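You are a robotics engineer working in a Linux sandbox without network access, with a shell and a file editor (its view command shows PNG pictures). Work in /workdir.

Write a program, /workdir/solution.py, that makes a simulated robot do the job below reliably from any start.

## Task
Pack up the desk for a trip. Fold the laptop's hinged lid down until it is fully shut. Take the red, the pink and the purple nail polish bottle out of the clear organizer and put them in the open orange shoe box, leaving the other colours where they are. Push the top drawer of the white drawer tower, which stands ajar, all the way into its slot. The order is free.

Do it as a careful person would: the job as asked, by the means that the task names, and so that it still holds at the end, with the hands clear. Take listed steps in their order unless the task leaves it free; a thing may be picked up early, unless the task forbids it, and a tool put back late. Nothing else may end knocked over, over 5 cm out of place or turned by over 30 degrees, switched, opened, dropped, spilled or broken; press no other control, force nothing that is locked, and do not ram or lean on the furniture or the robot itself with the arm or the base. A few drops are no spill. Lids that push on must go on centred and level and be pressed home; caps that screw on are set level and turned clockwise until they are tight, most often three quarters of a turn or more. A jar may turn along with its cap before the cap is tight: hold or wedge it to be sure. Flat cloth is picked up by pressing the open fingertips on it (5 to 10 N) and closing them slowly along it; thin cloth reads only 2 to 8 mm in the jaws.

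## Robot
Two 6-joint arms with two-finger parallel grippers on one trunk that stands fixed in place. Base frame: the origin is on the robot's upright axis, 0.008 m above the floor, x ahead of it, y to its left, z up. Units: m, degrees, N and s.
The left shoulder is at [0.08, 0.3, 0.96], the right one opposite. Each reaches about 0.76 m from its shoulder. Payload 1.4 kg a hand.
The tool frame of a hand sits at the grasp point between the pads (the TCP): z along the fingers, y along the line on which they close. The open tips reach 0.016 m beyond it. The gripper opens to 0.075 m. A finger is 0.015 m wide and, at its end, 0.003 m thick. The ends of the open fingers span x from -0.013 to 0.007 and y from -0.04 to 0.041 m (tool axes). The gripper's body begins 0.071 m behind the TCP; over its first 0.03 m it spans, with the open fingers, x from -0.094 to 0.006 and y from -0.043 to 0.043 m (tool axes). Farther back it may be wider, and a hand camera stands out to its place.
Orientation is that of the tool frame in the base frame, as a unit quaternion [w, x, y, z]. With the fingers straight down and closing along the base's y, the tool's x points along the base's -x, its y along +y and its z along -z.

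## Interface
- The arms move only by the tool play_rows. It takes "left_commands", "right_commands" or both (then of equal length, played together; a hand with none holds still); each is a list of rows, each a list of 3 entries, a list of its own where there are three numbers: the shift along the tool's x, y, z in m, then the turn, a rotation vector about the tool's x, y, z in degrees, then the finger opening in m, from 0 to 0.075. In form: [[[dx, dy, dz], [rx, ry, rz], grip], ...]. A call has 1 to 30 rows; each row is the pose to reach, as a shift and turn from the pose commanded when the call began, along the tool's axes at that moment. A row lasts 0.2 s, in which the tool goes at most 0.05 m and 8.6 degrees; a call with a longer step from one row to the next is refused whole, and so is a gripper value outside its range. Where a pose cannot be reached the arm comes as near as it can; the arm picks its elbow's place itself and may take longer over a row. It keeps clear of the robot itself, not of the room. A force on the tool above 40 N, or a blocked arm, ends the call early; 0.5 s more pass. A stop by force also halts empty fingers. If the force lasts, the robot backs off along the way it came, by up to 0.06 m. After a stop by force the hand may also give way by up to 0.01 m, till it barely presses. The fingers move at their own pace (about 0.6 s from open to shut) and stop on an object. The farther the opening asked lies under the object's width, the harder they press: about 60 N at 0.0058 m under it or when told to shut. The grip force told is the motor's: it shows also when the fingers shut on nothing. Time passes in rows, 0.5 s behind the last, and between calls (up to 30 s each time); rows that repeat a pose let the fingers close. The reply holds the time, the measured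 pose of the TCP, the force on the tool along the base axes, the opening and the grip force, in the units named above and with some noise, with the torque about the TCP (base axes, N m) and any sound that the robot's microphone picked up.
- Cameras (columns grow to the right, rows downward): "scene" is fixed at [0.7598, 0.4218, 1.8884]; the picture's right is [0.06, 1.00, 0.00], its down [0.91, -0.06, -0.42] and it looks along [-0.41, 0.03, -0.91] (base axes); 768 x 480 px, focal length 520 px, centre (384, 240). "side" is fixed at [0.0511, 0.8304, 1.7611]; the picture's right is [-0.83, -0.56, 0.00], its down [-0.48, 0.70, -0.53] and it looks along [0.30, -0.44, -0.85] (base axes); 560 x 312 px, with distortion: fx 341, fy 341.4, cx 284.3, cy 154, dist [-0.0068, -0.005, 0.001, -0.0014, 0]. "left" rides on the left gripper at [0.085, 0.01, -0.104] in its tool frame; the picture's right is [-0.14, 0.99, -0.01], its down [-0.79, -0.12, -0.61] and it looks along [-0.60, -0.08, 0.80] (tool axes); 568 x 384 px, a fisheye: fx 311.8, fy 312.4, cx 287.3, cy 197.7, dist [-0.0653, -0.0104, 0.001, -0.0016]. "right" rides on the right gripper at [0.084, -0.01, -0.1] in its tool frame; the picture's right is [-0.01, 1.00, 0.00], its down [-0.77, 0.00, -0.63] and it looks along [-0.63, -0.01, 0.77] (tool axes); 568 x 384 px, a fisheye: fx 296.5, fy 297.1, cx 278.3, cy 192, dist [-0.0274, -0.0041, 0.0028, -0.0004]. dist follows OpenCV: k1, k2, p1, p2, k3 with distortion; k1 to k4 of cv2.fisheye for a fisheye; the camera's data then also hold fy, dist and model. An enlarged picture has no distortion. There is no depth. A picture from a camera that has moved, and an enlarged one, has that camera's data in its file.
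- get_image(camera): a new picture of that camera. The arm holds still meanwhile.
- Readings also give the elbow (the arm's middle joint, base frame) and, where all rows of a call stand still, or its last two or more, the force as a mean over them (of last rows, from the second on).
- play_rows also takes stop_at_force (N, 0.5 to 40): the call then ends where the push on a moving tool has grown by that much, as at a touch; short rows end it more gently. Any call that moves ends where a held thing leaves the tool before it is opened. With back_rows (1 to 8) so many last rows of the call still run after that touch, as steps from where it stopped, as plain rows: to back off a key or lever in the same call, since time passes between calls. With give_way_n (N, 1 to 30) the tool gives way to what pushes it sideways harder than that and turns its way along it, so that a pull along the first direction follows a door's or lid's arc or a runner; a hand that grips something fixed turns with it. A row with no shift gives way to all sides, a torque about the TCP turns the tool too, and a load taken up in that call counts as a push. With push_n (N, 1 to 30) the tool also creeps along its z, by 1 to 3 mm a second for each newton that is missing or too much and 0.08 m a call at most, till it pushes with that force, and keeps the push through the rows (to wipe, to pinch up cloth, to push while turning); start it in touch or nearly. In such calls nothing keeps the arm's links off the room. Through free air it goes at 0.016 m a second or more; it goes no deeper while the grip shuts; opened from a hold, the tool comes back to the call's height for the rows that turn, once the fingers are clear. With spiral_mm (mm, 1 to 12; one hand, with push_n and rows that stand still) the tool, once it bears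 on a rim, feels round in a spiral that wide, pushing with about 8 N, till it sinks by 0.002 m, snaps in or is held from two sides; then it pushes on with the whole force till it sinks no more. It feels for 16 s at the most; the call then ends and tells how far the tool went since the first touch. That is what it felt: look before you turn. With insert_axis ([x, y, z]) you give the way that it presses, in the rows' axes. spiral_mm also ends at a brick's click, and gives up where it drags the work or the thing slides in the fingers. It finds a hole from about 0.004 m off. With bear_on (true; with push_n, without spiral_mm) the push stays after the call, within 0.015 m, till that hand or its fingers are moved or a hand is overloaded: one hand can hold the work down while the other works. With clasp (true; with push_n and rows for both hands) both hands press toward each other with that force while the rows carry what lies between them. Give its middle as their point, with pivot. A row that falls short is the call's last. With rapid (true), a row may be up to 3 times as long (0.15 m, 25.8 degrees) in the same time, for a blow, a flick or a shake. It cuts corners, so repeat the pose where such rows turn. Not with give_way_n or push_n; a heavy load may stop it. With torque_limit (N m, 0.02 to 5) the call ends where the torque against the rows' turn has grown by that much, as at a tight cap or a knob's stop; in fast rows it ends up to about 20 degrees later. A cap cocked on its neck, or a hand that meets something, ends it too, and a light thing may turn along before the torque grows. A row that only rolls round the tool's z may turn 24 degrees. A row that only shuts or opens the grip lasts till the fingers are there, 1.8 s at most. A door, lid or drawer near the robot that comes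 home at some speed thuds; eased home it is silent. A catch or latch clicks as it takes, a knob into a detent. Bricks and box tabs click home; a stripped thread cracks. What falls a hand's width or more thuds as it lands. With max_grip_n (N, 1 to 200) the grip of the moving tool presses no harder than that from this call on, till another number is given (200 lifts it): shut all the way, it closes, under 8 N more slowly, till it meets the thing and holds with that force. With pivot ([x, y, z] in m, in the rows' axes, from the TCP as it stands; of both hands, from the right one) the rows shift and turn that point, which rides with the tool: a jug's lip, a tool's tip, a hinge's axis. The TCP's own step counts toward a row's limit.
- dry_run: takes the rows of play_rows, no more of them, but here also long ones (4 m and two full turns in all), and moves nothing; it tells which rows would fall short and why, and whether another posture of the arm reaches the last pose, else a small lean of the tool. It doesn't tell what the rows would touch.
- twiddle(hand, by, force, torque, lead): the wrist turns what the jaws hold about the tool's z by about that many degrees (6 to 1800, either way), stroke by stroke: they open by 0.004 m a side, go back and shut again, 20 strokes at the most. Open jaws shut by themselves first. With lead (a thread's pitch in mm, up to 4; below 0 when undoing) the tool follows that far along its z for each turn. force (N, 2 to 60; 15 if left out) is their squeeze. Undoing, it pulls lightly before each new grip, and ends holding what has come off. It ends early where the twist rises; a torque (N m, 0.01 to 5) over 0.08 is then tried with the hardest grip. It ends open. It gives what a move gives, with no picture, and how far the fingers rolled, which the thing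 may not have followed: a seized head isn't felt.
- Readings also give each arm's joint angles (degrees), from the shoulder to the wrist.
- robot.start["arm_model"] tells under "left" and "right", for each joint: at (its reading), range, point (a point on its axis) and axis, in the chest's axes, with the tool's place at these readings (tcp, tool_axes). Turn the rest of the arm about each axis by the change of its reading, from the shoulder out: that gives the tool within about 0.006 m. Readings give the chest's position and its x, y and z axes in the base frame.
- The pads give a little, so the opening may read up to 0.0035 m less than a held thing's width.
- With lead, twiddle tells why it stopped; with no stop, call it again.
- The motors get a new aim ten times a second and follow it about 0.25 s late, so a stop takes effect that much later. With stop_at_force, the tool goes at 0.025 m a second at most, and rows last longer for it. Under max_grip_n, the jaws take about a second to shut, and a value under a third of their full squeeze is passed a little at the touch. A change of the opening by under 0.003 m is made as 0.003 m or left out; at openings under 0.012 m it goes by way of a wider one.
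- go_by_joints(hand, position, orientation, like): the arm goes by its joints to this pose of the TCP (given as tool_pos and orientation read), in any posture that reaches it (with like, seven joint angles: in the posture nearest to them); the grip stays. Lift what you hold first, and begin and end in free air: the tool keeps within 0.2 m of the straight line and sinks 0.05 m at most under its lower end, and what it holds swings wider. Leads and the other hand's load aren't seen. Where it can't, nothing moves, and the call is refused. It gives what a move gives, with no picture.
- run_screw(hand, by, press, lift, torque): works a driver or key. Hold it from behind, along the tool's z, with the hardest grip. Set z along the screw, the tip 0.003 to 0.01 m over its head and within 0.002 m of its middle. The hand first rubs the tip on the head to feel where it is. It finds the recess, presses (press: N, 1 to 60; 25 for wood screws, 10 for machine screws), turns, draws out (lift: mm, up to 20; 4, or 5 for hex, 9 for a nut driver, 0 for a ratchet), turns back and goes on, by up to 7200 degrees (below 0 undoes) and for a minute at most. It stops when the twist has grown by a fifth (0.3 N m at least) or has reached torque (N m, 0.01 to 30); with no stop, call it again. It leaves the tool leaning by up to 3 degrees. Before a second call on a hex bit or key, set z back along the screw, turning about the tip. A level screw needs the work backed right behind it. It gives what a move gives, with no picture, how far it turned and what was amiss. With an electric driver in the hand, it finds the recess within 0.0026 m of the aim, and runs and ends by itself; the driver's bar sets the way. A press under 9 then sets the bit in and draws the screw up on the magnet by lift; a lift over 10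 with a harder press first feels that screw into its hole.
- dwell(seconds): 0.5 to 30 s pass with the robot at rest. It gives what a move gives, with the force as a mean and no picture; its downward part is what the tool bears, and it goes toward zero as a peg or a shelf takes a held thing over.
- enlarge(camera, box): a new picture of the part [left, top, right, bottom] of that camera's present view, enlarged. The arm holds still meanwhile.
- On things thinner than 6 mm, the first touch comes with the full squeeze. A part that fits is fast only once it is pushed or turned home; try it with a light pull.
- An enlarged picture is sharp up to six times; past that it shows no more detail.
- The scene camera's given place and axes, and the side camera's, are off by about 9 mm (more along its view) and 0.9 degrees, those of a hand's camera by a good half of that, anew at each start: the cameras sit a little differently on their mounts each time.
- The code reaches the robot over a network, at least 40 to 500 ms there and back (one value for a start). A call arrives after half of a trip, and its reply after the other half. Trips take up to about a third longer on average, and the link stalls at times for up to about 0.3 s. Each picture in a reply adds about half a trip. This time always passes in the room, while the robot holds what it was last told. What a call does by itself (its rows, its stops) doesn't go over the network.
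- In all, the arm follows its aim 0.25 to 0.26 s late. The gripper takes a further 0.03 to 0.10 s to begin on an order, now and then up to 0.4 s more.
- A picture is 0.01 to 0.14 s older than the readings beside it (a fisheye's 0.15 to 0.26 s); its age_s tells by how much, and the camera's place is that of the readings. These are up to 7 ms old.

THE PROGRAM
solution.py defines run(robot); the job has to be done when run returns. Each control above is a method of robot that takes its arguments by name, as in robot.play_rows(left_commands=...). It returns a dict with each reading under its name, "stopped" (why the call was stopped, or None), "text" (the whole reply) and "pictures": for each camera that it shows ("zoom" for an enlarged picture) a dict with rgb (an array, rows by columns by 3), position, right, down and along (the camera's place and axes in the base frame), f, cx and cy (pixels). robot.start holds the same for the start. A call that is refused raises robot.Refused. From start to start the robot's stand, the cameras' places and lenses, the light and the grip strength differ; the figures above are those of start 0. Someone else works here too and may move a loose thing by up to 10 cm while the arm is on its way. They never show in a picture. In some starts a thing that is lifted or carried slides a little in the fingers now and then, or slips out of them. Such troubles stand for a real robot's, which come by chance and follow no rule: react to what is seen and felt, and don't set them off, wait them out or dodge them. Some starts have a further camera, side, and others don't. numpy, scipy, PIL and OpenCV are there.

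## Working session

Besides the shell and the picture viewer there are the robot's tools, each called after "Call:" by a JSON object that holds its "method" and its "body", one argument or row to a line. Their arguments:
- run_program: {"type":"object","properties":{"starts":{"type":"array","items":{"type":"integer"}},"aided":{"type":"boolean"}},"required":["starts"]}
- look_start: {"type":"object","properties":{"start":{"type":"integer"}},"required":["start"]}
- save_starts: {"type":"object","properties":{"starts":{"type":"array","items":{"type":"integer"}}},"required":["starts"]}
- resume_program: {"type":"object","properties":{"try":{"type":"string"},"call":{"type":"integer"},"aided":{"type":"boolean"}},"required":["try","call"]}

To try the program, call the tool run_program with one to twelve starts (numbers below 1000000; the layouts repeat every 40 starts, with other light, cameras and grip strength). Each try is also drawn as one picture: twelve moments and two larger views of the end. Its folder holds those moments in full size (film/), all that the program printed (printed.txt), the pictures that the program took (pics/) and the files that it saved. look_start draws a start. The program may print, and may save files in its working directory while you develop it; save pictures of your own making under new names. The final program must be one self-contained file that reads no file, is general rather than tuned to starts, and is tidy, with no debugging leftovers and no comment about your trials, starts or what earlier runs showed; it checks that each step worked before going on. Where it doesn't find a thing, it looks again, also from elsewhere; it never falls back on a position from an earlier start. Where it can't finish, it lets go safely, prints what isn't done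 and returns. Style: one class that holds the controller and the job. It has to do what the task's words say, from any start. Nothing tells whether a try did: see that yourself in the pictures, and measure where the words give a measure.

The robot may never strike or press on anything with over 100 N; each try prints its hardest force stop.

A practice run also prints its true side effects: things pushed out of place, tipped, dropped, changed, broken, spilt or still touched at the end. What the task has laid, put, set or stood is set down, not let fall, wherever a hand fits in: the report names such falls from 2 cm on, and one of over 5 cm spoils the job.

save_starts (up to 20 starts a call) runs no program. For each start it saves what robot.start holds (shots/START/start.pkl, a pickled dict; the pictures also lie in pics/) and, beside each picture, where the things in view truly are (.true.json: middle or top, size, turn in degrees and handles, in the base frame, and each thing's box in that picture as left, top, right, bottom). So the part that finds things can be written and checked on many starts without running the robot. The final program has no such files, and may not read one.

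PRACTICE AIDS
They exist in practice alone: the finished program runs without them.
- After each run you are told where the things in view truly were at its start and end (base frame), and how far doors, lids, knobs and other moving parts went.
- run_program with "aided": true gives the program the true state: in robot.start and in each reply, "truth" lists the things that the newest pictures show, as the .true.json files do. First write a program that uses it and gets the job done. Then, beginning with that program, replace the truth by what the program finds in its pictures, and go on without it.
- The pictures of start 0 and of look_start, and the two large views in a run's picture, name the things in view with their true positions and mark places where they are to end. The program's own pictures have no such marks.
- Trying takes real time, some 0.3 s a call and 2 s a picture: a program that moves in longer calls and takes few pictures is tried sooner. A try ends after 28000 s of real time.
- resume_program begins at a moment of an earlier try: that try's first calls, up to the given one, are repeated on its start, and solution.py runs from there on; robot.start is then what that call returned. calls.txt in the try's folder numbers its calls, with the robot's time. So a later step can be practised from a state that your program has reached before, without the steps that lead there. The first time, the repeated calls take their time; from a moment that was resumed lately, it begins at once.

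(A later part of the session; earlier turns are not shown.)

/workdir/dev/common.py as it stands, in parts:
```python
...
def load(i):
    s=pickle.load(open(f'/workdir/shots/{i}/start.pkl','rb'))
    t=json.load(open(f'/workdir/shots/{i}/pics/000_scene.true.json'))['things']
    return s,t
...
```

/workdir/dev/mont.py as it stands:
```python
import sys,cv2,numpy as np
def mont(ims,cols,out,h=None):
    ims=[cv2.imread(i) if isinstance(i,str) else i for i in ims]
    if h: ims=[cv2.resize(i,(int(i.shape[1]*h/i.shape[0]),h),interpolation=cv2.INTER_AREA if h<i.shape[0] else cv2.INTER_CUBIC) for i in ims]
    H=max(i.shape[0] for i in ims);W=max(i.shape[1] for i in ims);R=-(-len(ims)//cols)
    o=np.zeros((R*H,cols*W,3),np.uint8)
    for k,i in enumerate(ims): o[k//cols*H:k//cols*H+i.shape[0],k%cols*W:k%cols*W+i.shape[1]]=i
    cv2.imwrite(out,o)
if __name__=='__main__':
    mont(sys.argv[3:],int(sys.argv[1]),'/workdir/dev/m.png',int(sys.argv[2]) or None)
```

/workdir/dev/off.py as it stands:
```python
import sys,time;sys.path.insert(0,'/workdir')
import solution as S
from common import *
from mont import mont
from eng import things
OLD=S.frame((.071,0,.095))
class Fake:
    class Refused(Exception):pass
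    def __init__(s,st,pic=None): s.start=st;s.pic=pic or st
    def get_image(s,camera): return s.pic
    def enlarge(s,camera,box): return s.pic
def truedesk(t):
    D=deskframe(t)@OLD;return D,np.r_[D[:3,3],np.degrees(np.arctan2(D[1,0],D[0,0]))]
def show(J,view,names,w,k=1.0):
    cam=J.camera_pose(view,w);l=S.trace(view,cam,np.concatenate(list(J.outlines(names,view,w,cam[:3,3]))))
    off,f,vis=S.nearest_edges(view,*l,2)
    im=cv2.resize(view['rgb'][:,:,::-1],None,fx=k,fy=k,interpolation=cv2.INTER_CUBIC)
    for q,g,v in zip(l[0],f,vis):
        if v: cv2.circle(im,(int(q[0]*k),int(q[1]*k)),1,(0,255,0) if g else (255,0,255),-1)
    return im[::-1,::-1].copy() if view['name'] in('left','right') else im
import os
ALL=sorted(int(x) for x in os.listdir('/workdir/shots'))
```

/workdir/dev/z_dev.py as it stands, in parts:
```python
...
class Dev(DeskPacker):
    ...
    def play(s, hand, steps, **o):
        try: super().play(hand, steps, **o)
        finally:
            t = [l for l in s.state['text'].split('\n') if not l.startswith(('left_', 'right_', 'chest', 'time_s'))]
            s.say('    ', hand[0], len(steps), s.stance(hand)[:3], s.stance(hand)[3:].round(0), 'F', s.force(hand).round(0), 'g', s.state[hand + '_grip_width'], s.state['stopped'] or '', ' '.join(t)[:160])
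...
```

```bash
cd /workdir; wc -l dev/parts/*; sed 's/  */ /g' runs/007_start2/log.txt | cut -c1-200 | sed -n 1,118p
```

```text
   70 dev/parts/a_head.py
  273 dev/parts/b_geom.py
   91 dev/parts/b_kin.py
  181 dev/parts/c_ctl.py
  131 dev/parts/d_see.py
  148 dev/parts/e_find.py
  196 dev/parts/f_job.py
 1090 total
 3.4 l 14 [0.286 0.17 1.031] [-30. 25. -0.] F [ 0. 1. -1.] g 0.075 left joints allow a turn about the tool's z of: [120.0, -120.0]
 6.2 r 11 [ 0.311 -0.366 1.029] [-15. 25. -0.] F [-1. 1. -2.] g 0.075 right joints allow a turn about the tool's z of: [120.0, -120.0]
 6.2 > survey
 6.2 pic 1 scene 
 6.2 adopt furniture True [0.993 0.993 0.297 0.287] 
 6.2 adopt drawer True [1. 1. 0.958 0.542] [0.05]
 6.2 adopt box True [0.736 0.736 0.383 0.342] [0.211 0.265 0.047 1.009]
 6.2 pic 2 scene [356, 303, 573, 480]
 6.2 adopt red True [0.52 0.05] [0.146 0.075 0. 0. 0. 0. ]
 6.2 adopt red True [0.52 0.05] [0.146 0.075 0. 0. 0. 0. ]
 6.2 adopt pink True [0.696 0.074] [0.157 0.035 0. 0. 0. 0. ]
 6.2 adopt pink True [0.696 0.074] [0.157 0.035 0. 0. 0. 0. ]
 6.2 adopt purple True [0.634 0.03 ] [ 0.161 -0.005 0. 0. 0. 0. ]
 6.2 adopt purple True [0.634 0.03 ] [ 0.161 -0.005 0. 0. 0. 0. ]
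 6.2 > shut_laptop
 6.2 route left [-0.04 0.495 0.3 0. 20. 0. ] n 24 gap 0.024 at 14 obst 33 of 35 0.2s
 13.7 l 18 [-0.043 0.491 0.3 ] [-1. 20. -0.] F [-2. -4. -3.] g 0.075 left joints allow a turn about the tool's z of: [90.0, -160.0]
 13.7 pic 3 left 
 13.7 fit {'fingers': 0.73} left mount:[-0.003 0. 0.008 -0.021 -0.041 0.025]
 13.7 adopt fingers True [0.727] 
 13.7 fit {'furniture': 0.65, 'box': 0.96} left:[-0.006 0.021 -0.005 1.351 -1.396 1.737] box:[0.211 0.265 0.041 1.008] bottle size:[1.]
 13.7 adopt laptop True [0.962 0.962 0.962 0.962] [ 0.263 0.555 0.008 77.868]
 18.0 l 2 [-0.049 0.513 0.295] [-2. 21. -1.] F [-1. -1. -1.] g 0.0 left joints allow a turn about the tool's z of: [90.0, -160.0]
 18.0 route left [ 0.207 0.515 0.283 0.008 37.5 0. ] n 16 gap 0.024 at 15 obst 12 of 37 0.2s
 21.2 l 12 [0.208 0.519 0.29 ] [ 0. 38. 1.] F [6. 2. 5.] g 0.0 left joints allow a turn about the tool's z of: [100.0, -130.0]
 21.2 pic 4 left 
 21.2 fit {'furniture': 0.2, 'box': 0.5, 'laptop': 1.0} left:[-0.006 0.025 -0.006 1.133 -0.483 1.203] box:[0.211 0.264 0.026 1.007] bottle size:[1.] laptop:[ 0.264 0.556 0.065 77.678]
 23.6 l 6 [0.23 0.515 0.248] [ 0. 37. -0.] F [1. 1. 2.] g 0.0 left joints allow a turn about the tool's z of: [110.0, -130.0]
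 24.6 l 2 [0.237 0.517 0.236] [ 0. 38. 0.] F [7. 2. 3.] g 0.0 left joints allow a turn about the tool's z of: [110.0, -130.0]
 27.6 l 12 [0.182 0.512 0.23 ] [-2. 47. 3.] F [12. -1. 6.] g 0.0 left joints allow a turn about the tool's z of: [100.0, -140.0]
 27.6 pic 5 left 
 31.1 l 14 [0.061 0.518 0.136] [ 1. 28. 0.] F [ 4. -2. 8.] g 0.0 left joints allow a turn about the tool's z of: [100.0, -140.0]
 31.1 pic 6 left 
 33.5 l 8 [0.043 0.518 0.054] [ 1. 22. 0.] F [ 3. -0. 9.] g 0.0 left joints allow a turn about the tool's z of: [100.0, -140.0]
 33.5 pic 7 left 
 34.6 l 2 [0.043 0.518 0.049] [ 1. 22. 0.] F [ 3. 1. 11.] g 0.0 left joints allow a turn about the tool's z of: [100.0, -140.0] heard: thud
 35.6 l 2 [0.043 0.519 0.048] [ 1. 22. 0.] F [ 2. 0. 17.] g 0.0 left joints allow a turn about the tool's z of: [100.0, -140.0]
 36.6 l 2 [0.042 0.518 0.046] [ 1. 23. 0.] F [-1. -0. 23.] g 0.0 left joints allow a turn about the tool's z of: [100.0, -140.0]
 37.8 l 3 [0.041 0.518 0.043] [ 1. 22. 0.] F [-2. -2. 28.] g 0.0 left joints allow a turn about the tool's z of: [100.0, -140.0]
 37.8 pic 8 left 
 37.8 fit {'furniture': 0.37, 'box': 0.53} left:[-0. 0.022 0.003 1.142 -1.011 2.051] box:[0.212 0.264 0. 1.006] bottle size:[1.]
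 39.9 l 5 [0.006 0.5 0.097] [ 1. 10. -3.] F [-1. -1. -2.] g 0.0 left joints allow a turn about the tool's z of: [100.0, -140.0]
 39.9 pic 9 left 
 39.9 fit {'furniture': 0.41, 'box': 0.97} left:[-0.006 0.017 -0.006 1.568 -1.331 1.582] box:[ 0.212 0.265 -0.019 1.007] bottle size:[1.]
 39.9 > shut_drawer
 39.9 route left [-0.009 0.016 0.193 -5. 20. 0. ] n 38 gap 0.035 at 37 obst 35 of 37 0.4s
 46.0 l 24 [-0.004 0.018 0.195] [-5. 20. 0.] F [-3. 6. -3.] g 0.0 left joints allow a turn about the tool's z of: [170.0, -70.0]
 46.0 pic 10 left 
 46.0 fit {'furniture': 0.96, 'box': 1.0} left:[-0.003 0.017 -0.006 1.024 -0.465 1.499] box:[0.212 0.265 0.036 1.005] bottle size:[1.]
 46.0 route left [-0.119 0.016 -0.127 -5. 55. 0. ] n 31 gap 0.02 at 30 obst 36 of 37 0.3s
 51.1 l 19 [-0.122 0.019 -0.129] [-5. 54. 0.] F [-0. 4. 5.] g 0.0 left joints allow a turn about the tool's z of: [200.0, -40.0]
 51.1 pic 11 left 
 53.6 l 9 [-0.083 0.015 -0.135] [-10. 52. 3.] F [-15. 4. 8.] g 0.0 left joints allow a turn about the tool's z of: [180.0, -60.0]
 54.8 l 3 [-0.077 0.015 -0.135] [-10. 51. 2.] F [-16. 5. 8.] g 0.0 left joints allow a turn about the tool's z of: [180.0, -60.0]
 56.0 l 3 [-0.07 0.015 -0.136] [-10. 51. 3.] F [-15. 3. 9.] g 0.0 left joints allow a turn about the tool's z of: [180.0, -60.0]
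 57.2 l 3 [-0.063 0.015 -0.136] [-10. 51. 3.] F [-16. 5. 10.] g 0.0 left joints allow a turn about the tool's z of: [170.0, -60.0]
 58.4 l 3 [-0.056 0.015 -0.135] [-10. 50. 2.] F [-16. 2. 9.] g 0.0 left joints allow a turn about the tool's z of: [170.0, -70.0]
 58.4 pic 12 left 
 60.1 l 5 [-0.096 0.009 -0.131] [-5. 55. -0.] F [0. 2. 4.] g 0.0 left joints allow a turn about the tool's z of: [190.0, -50.0]
 60.1 pic 13 left 
 60.1 > plan_transfer red
 60.1 < plan_transfer ('left', array([ 0.142, 0.075, 0.059, 7.5 , 38. , 0. ]), None) 0.8s
 60.1 > take_bottle left red
 60.1 route left [ 0.063 0.064 0.199 7.5 38. 0. ] n 33 gap 0.026 at 0 obst 36 of 37 0.3s
 66.0 l 20 [0.058 0.067 0.202] [ 8. 39. -0.] F [-3. 5. -2.] g 0.0 left joints allow a turn about the tool's z of: [180.0, -60.0]
 66.0 pic 14 left 
 66.0 fit {'furniture': 0.92, 'box': 1.01, 'red': 0.75} left:[-0.007 0.015 -0.005 0.919 -0.131 1.615] box:[0.212 0.265 0.059 1.004] bottle size:[1.004] red:[0.146 0.075 0. 0. 0. 0. ]
 68.5 l 2 [0.053 0.064 0.204] [ 8. 39. -0.] F [0. 1. 0.] g 0.0339 left joints allow a turn about the tool's z of: [180.0, -60.0]
 68.5 route left [ 0.143 0.075 0.104 7.5 38. 0. ] n 15 gap 0.023 at 14 obst 14 of 37 0.2s
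 70.8 l 8 [0.142 0.073 0.106] [ 7. 38. 0.] F [-1. -1. 2.] g 0.0339 left joints allow a turn about the tool's z of: [160.0, -70.0]
 70.8 pic 15 left 
 70.8 fit {'furniture': 0.68, 'box': 0.98, 'red': 0.81} left:[-0.005 0.017 -0.004 1.087 0.065 1.548] box:[0.212 0.265 0.066 1.004] bottle size:[1.017] red:[0.147 0.076 0. 0. 0. 0. ]
 72.6 l 3 [0.143 0.075 0.098] [ 7. 38. -0.] F [-1. -1. 2.] g 0.0339 left joints allow a turn about the tool's z of: [160.0, -70.0]
 73.6 l 2 [0.142 0.076 0.094] [ 8. 38. 0.] F [-1. 2. 1.] g 0.0339 left joints allow a turn about the tool's z of: [160.0, -70.0]
 75.2 l 5 [0.144 0.074 0.066] [ 7. 38. -0.] F [ 0. -0. 2.] g 0.0339 left joints allow a turn about the tool's z of: [160.0, -70.0]
 75.2 pic 16 left 
 75.2 fit {'furniture': 0.45, 'box': 0.49, 'red': 0.89} left:[-0.004 0.017 -0.005 0.833 -0.449 2.152] box:[0.212 0.266 0.064 1.002] bottle size:[1.033] red:[0.147 0.076 0.001 0. 0. 0. ]
 76.8 l 2 [0.145 0.075 0.064] [ 7. 38. 0.] F [ 1. -2. 4.] g 0.0339 left joints allow a turn about the tool's z of: [170.0, -70.0]
 77.8 l 2 [0.145 0.075 0.064] [ 7. 39. 0.] F [ 2. -2. 6.] g 0.0339 left joints allow a turn about the tool's z of: [170.0, -70.0]
 78.8 l 2 [0.146 0.075 0.064] [ 8. 39. -0.] F [ 1. -1. 5.] g 0.0341 left joints allow a turn about the tool's z of: [170.0, -70.0]
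 79.8 l 2 [0.146 0.075 0.064] [ 8. 39. -0.] F [ 1. -2. 6.] g 0.0341 left joints allow a turn about the tool's z of: [170.0, -70.0]
 81.4 l 2 [0.146 0.075 0.064] [ 8. 39. -1.] F [ 0. -1. 5.] g 0.0142 left joints allow a turn about the tool's z of: [170.0, -70.0]
 83.4 l 7 [0.135 0.077 0.098] [ 7. 35. 1.] F [ 0. -0. -3.] g 0.0142 left joints allow a turn about the tool's z of: [170.0, -70.0]
 83.4 pic 17 left 
 83.4 fit {'furniture': 0.57, 'box': 1.0} left:[-0.004 0.017 -0.005 1.092 0.155 1.475] box:[0.212 0.266 0.061 1.003] bottle size:[1.033]
 83.4 adopt red True [0.926] [ 0.13 0.076 0.036 -0.406 4.16 0. ]
 83.4 > put_bottle left
 83.4 > landing left
 83.4 < landing [ 0.137 0.266 0.077 0. 38.455 0.136] 0.1s
 83.4 route left [ 0.107 0.266 0.177 0. 38.455 0.136] n 22 gap 0.022 at 12 obst 9 of 35 0.2s
 88.1 l 17 [0.105 0.265 0.183] [-0. 37. 1.] F [ 3. -2. 1.] g 0.0142 left joints allow a turn about the tool's z of: [140.0, -100.0]
 89.1 l 2 [0.106 0.266 0.179] [-0. 38. 0.] F [ 1. -2. 0.] g 0.0142 left joints allow a turn about the tool's z of: [140.0, -100.0]
 89.1 pic 18 left 
 89.1 fit {'furniture': 0.29, 'box': 0.97} left:[-0.006 0.017 -0.004 1.255 -0.479 1.464] box:[0.212 0.266 0.033 1.003] bottle size:[1.033]
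 89.1 adopt red True [0.889] [ 0.104 0.267 0.117 0.347 -0.07 0. ]
 89.1 > landing left
 89.1 < landing [ 0.137 0.266 0.077 0. 38.811 -0.036] 0.1s
 89.1 route left [ 0.132 0.266 0.092 0. 38.811 -0.036] n 13 gap 0.011 at 12 obst 5 of 35 0.1s
 91.9 l 7 [0.135 0.265 0.101] [-0. 40. -1.] F [ 1. -1. 0.] g 0.0142 left joints allow a turn about the tool's z of: [140.0, -100.0]
 92.9 l 2 [0.133 0.265 0.094] [ 0. 39. -0.] F [-1. 0. 2.] g 0.0142 left joints allow a turn about the tool's z of: [140.0, -100.0]
 94.5 l 5 [0.136 0.265 0.075] [-0. 39. -0.] F [-1. 0. 1.] g 0.0142 left joints allow a turn about the tool's z of: [140.0, -100.0]
 95.7 l 2 [0.136 0.265 0.076] [-0. 39. -0.] F [-2. -0. 1.] g 0.0342 left joints allow a turn about the tool's z of: [140.0, -100.0]
 98.1 l 9 [0.11 0.269 0.147] [ 0. 38. 0.] F [-0. 0. -3.] g 0.0342 left joints allow a turn about the tool's z of: [140.0, -100.0]
 98.1 > plan_transfer pink
 98.1 < plan_transfer ('left', array([ 0.153, 0.035, 0.061, 0. , 34. , 0. ]), None) 0.9s
 98.1 > take_bottle left pink
 98.1 route left [ 0.073 0.035 0.201 0. 34. 0. ] n 21 gap 0.039 at 0 obst 2 of 37 0.2s
 102.1 l 12 [0.076 0.033 0.211] [ 0. 35. -1.] F [-8. 9. -4.] g 0.0342 left joints allow a turn about the tool's z of: [170.0, -70.0]
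 103.1 l 2 [0.075 0.033 0.208] [-0. 35. -0.] F [-1. 1. 0.] g 0.0342 left joints allow a turn about the tool's z of: [170.0, -70.0]
 103.1 pic 19 left 
 103.1 fit {'furniture': 0.94, 'box': 1.0, 'pink': 0.82} left:[-0. 0.017 -0.004 0.723 0.065 1.378] box:[0.212 0.265 0.012 1.003] bottle size:[1.033] pink:[ 0.155 0.037 -0. 0. 0. 0. ]
 103.1 route left [ 0.151 0.037 0.106 0. 34. 0. ] n 14 gap 0.022 at 13 obst 16 of 37 0.2s
 105.8 l 7 [0.148 0.038 0.105] [ 0. 34. 0.] F [ 2. -2. 2.] g 0.0342 left joints allow a turn about the tool's z of: [160.0, -80.0]
 105.8 pic 20 left 
 105.8 fit {'furniture': 0.67, 'box': 0.96, 'pink': 0.81} left:[-0.001 0.016 -0.003 1.027 0.028 1.437] box:[0.212 0.266 0.013 1.003] bottle size:[1.044] pink:[ 0.154 0.037 -0. 0. 0. 0. ]
 107.5 l 2 [0.149 0.038 0.099] [ 0. 34. 0.] F [-2. 2. 1.] g 0.0342 left joints allow a turn about the tool's z of: [160.0, -80.0]
 108.5 l 2 [0.15 0.037 0.096] [-0. 34. -0.] F [-3. 2. 1.] g 0.0342 left joints allow a turn about the tool's z of: [160.0, -80.0]
 110.1 l 5 [0.153 0.035 0.068] [-0. 34. -1.] F [ 0. -1. 2.] g 0.0342 left joints allow a turn about the tool's z of: [160.0, -80.0]
```

```bash
cd /workdir; sed -i "s/('left_', 'right_', 'chest'/('left', 'right', 'chest'/" dev/z_dev.py; cat > dev/lg <<'EOF'
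#!/bin/bash
sed -E 's/(left|right) joints allow[^]]*\]//; s/ bottle size:/ S/; s/  */ /g; s/\[ /[/g; s/ \]/]/g; s/([^0-9])0\./\1./g; s/ \. \. \.\]/]/g; s/\.([] ])/\1/g' "$@" | tr -d "'"
EOF
chmod +x dev/lg; dev/lg runs/007_start2/log.txt | tail -32 | head -14; echo; dev/lg runs/007_start7/log.txt | sed -n 15,52p;  dev/lg runs/007_start7/log.txt | grep -B8 '!!' | head -12; dev/lg runs/007_start7/log.txt | grep '<'; cd dev; python3 - <<'EOF'
from bundle import *
R=[]
for i in ALL:
    s,t=load(i);o=[x for x in t if 'organizer' in x['name']];b=[x for x in t if 'polish' in x['name']]
    if o and b: R.append((np.diff(o[0]['foot_top_z'])[0],np.diff(b[0]['foot_top_z'])[0]))
print(np.round(sorted(R),3).T)
EOF
python3 mont.py 3 384 ../runs/007_start2/v0{08,09,11,12,27}.jpg ../runs/007_start7/v024.jpg
```

```text
 144.7 l 2 [.156 -.001 .097] [-60 42 ] F [2 -2 2] g .0342 
 146.3 l 5 [.158 -.001 .066] [-60 42 ] F [- -1 1] g .0342 
 146.3 pic 26 left 
 146.3 fit {furniture: .68, box: .0, purple: .68} left:[-.002 .021 -.001 .828 -1.018 2.085] box:[.212 .266 -.019 1.003] S[1.061] purple:[.158 -.005 ]
 148.0 l 2 [.156 -.001 .063] [-60 42 ] F [ -1 2] g .0342 
 149.6 l 2 [.155 -.001 .062] [-60 42 ] F [-2  2] g .0142 
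 151.6 l 7 [.15 .006 .109] [-60 40 -1] F [- 1 -4] g .0142 
 151.6 pic 27 left 
 151.6 fit {furniture: .76, box: .0} left:[-.002 .02 -.002 .732 -.881 1.973] box:[.212 .266 -.019 1.003] S[1.061]
 151.6 !! take_bottle RuntimeError(the left camera does not show what was expected)
 151.6 Traceback (most recent call last):
 File "solution.py", line 1144, in run
 try: d.pack_up()
 ~~~~~~~~~^^

 6.0 > shut_laptop
 6.0 route left [-.04 .491 .3  20 ] n 13 gap .034 at 12 obst 35 of 37 .2s
 12.2 l 10 [-.041 .492 .305] [- 21 ] F [-5 - -3] g .075 
 12.2 pic 3 left 
 12.2 fit {fingers: .91} left mount:[.001 .005 -.011 -.099 .012 -.049]
 12.2 adopt fingers True [.909] 
 12.2 fit {furniture: .75, box: .99} left:[.007 -.003 -.015 -.196 -1.132 -.062] box:[.21 .261 .082 .955] S[1]
 12.2 adopt laptop True [.985 .978 .978 .978] [.263 .552 -.033 75.129]
 16.8 l 2 [-.034 .489 .291] [- 21 ] F [ - -] g .0 
 16.8 route left [.196 .512 .284 -.033 52.5 ] n 14 gap .019 at 13 obst 35 of 39 .2s
 19.7 l 11 [.195 .51 .283] [- 52 ] F [ - 1] g .0 
 19.7 pic 4 left 
 19.7 fit {furniture: .31, box: .65, laptop: 1.0} left:[.007 -.005 -.016 .198 -.485 -.359] box:[.21 .261 .079 .955] S[1] laptop:[.263 .551 .014 74.619]
 22.0 l 5 [.22 .512 .251] [ 53 -] F [3  2] g .0 
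 23.2 l 3 [.225 .512 .24] [ 54 ] F [1  1] g .0 
 26.0 l 11 [.161 .512 .218] [- 42 ] F [10 2 6] g .0 
 26.0 pic 5 left 
 29.4 l 13 [.057 .512 .123] [ 25 -] F [3 -1 6] g .0 
 29.4 pic 6 left 
 31.6 l 7 [.045 .511 .058] [ 21 -] F [-1 - 6] g .0 
 31.6 pic 7 left 
 33.1 l 3 [.045 .511 .05] [ 21 -] F [- -1 8] g .0 
 34.1 l 2 [.045 .511 .05] [ 21 -] F [-1 - 12] g .0 
 35.1 l 2 [.045 .511 .049] [ 21 -] F [-2  16] g .0 
 36.3 l 2 [.045 .511 .049] [ 22 -] F [-2  20] g .0 
 36.3 pic 8 left 
 36.3 fit {furniture: .41, box: 1.0} left:[.011 -.002 -.014 .048 -1.23 -.087] box:[.21 .261 .059 .954] S[1]
 38.5 l 6 [.03 .51 .097] [ 16 -1] F [-  -2] g .0 
 38.5 pic 9 left 
 38.5 fit {furniture: .4, box: .97} left:[.009 -.002 -.016 -.239 -.924 -.271] box:[.21 .261 .039 .954] S[1]
 38.5 > shut_drawer
 38.5 route left [-.004 .025 .193 -50 20 ] n 38 gap -.059 at 37 obst 35 of 39 .4s
 44.5 l 25 [-.024 .048 .184] [-49 27 1] F [-8 9 -3] g .0 left hand out of reach, approached as far as the arm can: row 23 (row 23: the arm cant take that pose from this posture; short by .015 m and 2.0 degrees) left
 45.3 l 4 [-.023 .047 .184] [-49 27 1] F [-2 3 ] g .0 left hand out of reach, approached as far as the arm can: row 1 (row 1: the arm cant take that pose from this posture; short by .007 m and 2.0 degrees) left j
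 46.1 l 4 [-.023 .047 .185] [-49 27 1] F [-1 1 ] g .0 left hand out of reach, approached as far as the arm can: row 1 (row 1: the arm cant take that pose from this posture; short by .008 m and 2.0 degrees) left j
 46.9 l 4 [-.023 .047 .185] [-49 27 1] F [-1 1 ] g .0 left hand out of reach, approached as far as the arm can: row 1 (row 1: the arm cant take that pose from this posture; short by .008 m and 2.0 degrees) left j
 47.8 l 4 [-.023 .047 .185] [-49 27 1] F [-2 2 ] g .0 left hand out of reach, approached as far as the arm can: row 1 (row 1: the arm cant take that pose from this posture; short by .008 m and 2.0 degrees) left j
 47.8 pic 10 left 
 147.4 > plan_transfer pink
 147.4 < plan_transfer (right, array([.036, .092, .062, -30 , 54 , ]), None) .9s
 147.4 > take_bottle right pink
 147.4 route right [-.033 .132 .202 -30 54 ] n 14 gap .004 at 13 obst 1 of 39 .2s
 150.4 r 7 [-.033 .135 .214] [-30 54 1] F [-2 -4 -1] g .0338 
 151.4 r 2 [-.033 .135 .206] [-30 54 1] F [  1] g .0338 
 151.4 pic 24 right 
 151.4 fit {furniture: .79, box: 1.0, pink: .45} right:[.008 -.006 -.024 .902 -.47 -4.025] box:[.21 .262 .234 .952] S[1.079] pink:[.04 .091 ]
 151.4 !! take_bottle RuntimeError(the right camera does not show what was expected)
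 61.7 < plan_transfer (left, array([.159, .08 , .058, -22.5 , 54 , ]), None) .8s
 90.2 < landing [.154 .262 .07  52.203 -.462] .1s
 99.0 < landing [.149 .262 .069  48.542 -.334] .1s
 108.6 < plan_transfer (right, array([.167, .04 , .062, 7.5 , 34 , ]), array([.04, .09, ])) .9s
 132.3 < landing [.037 .091 .059 -22.5 32.754 .168] .0s
 138.7 < landing [.037 .091 .059 -22.5 32.488 .185] .0s
 147.4 < plan_transfer (right, array([.036, .092, .062, -30 , 54 , ]), None) .9s
[[0.048 0.049 0.049 0.049 0.05  0.05  0.051 0.051 0.051 0.053 0.053]
 [0.066 0.065 0.065 0.065 0.07  0.073 0.068 0.068 0.07  0.066 0.068]]
```

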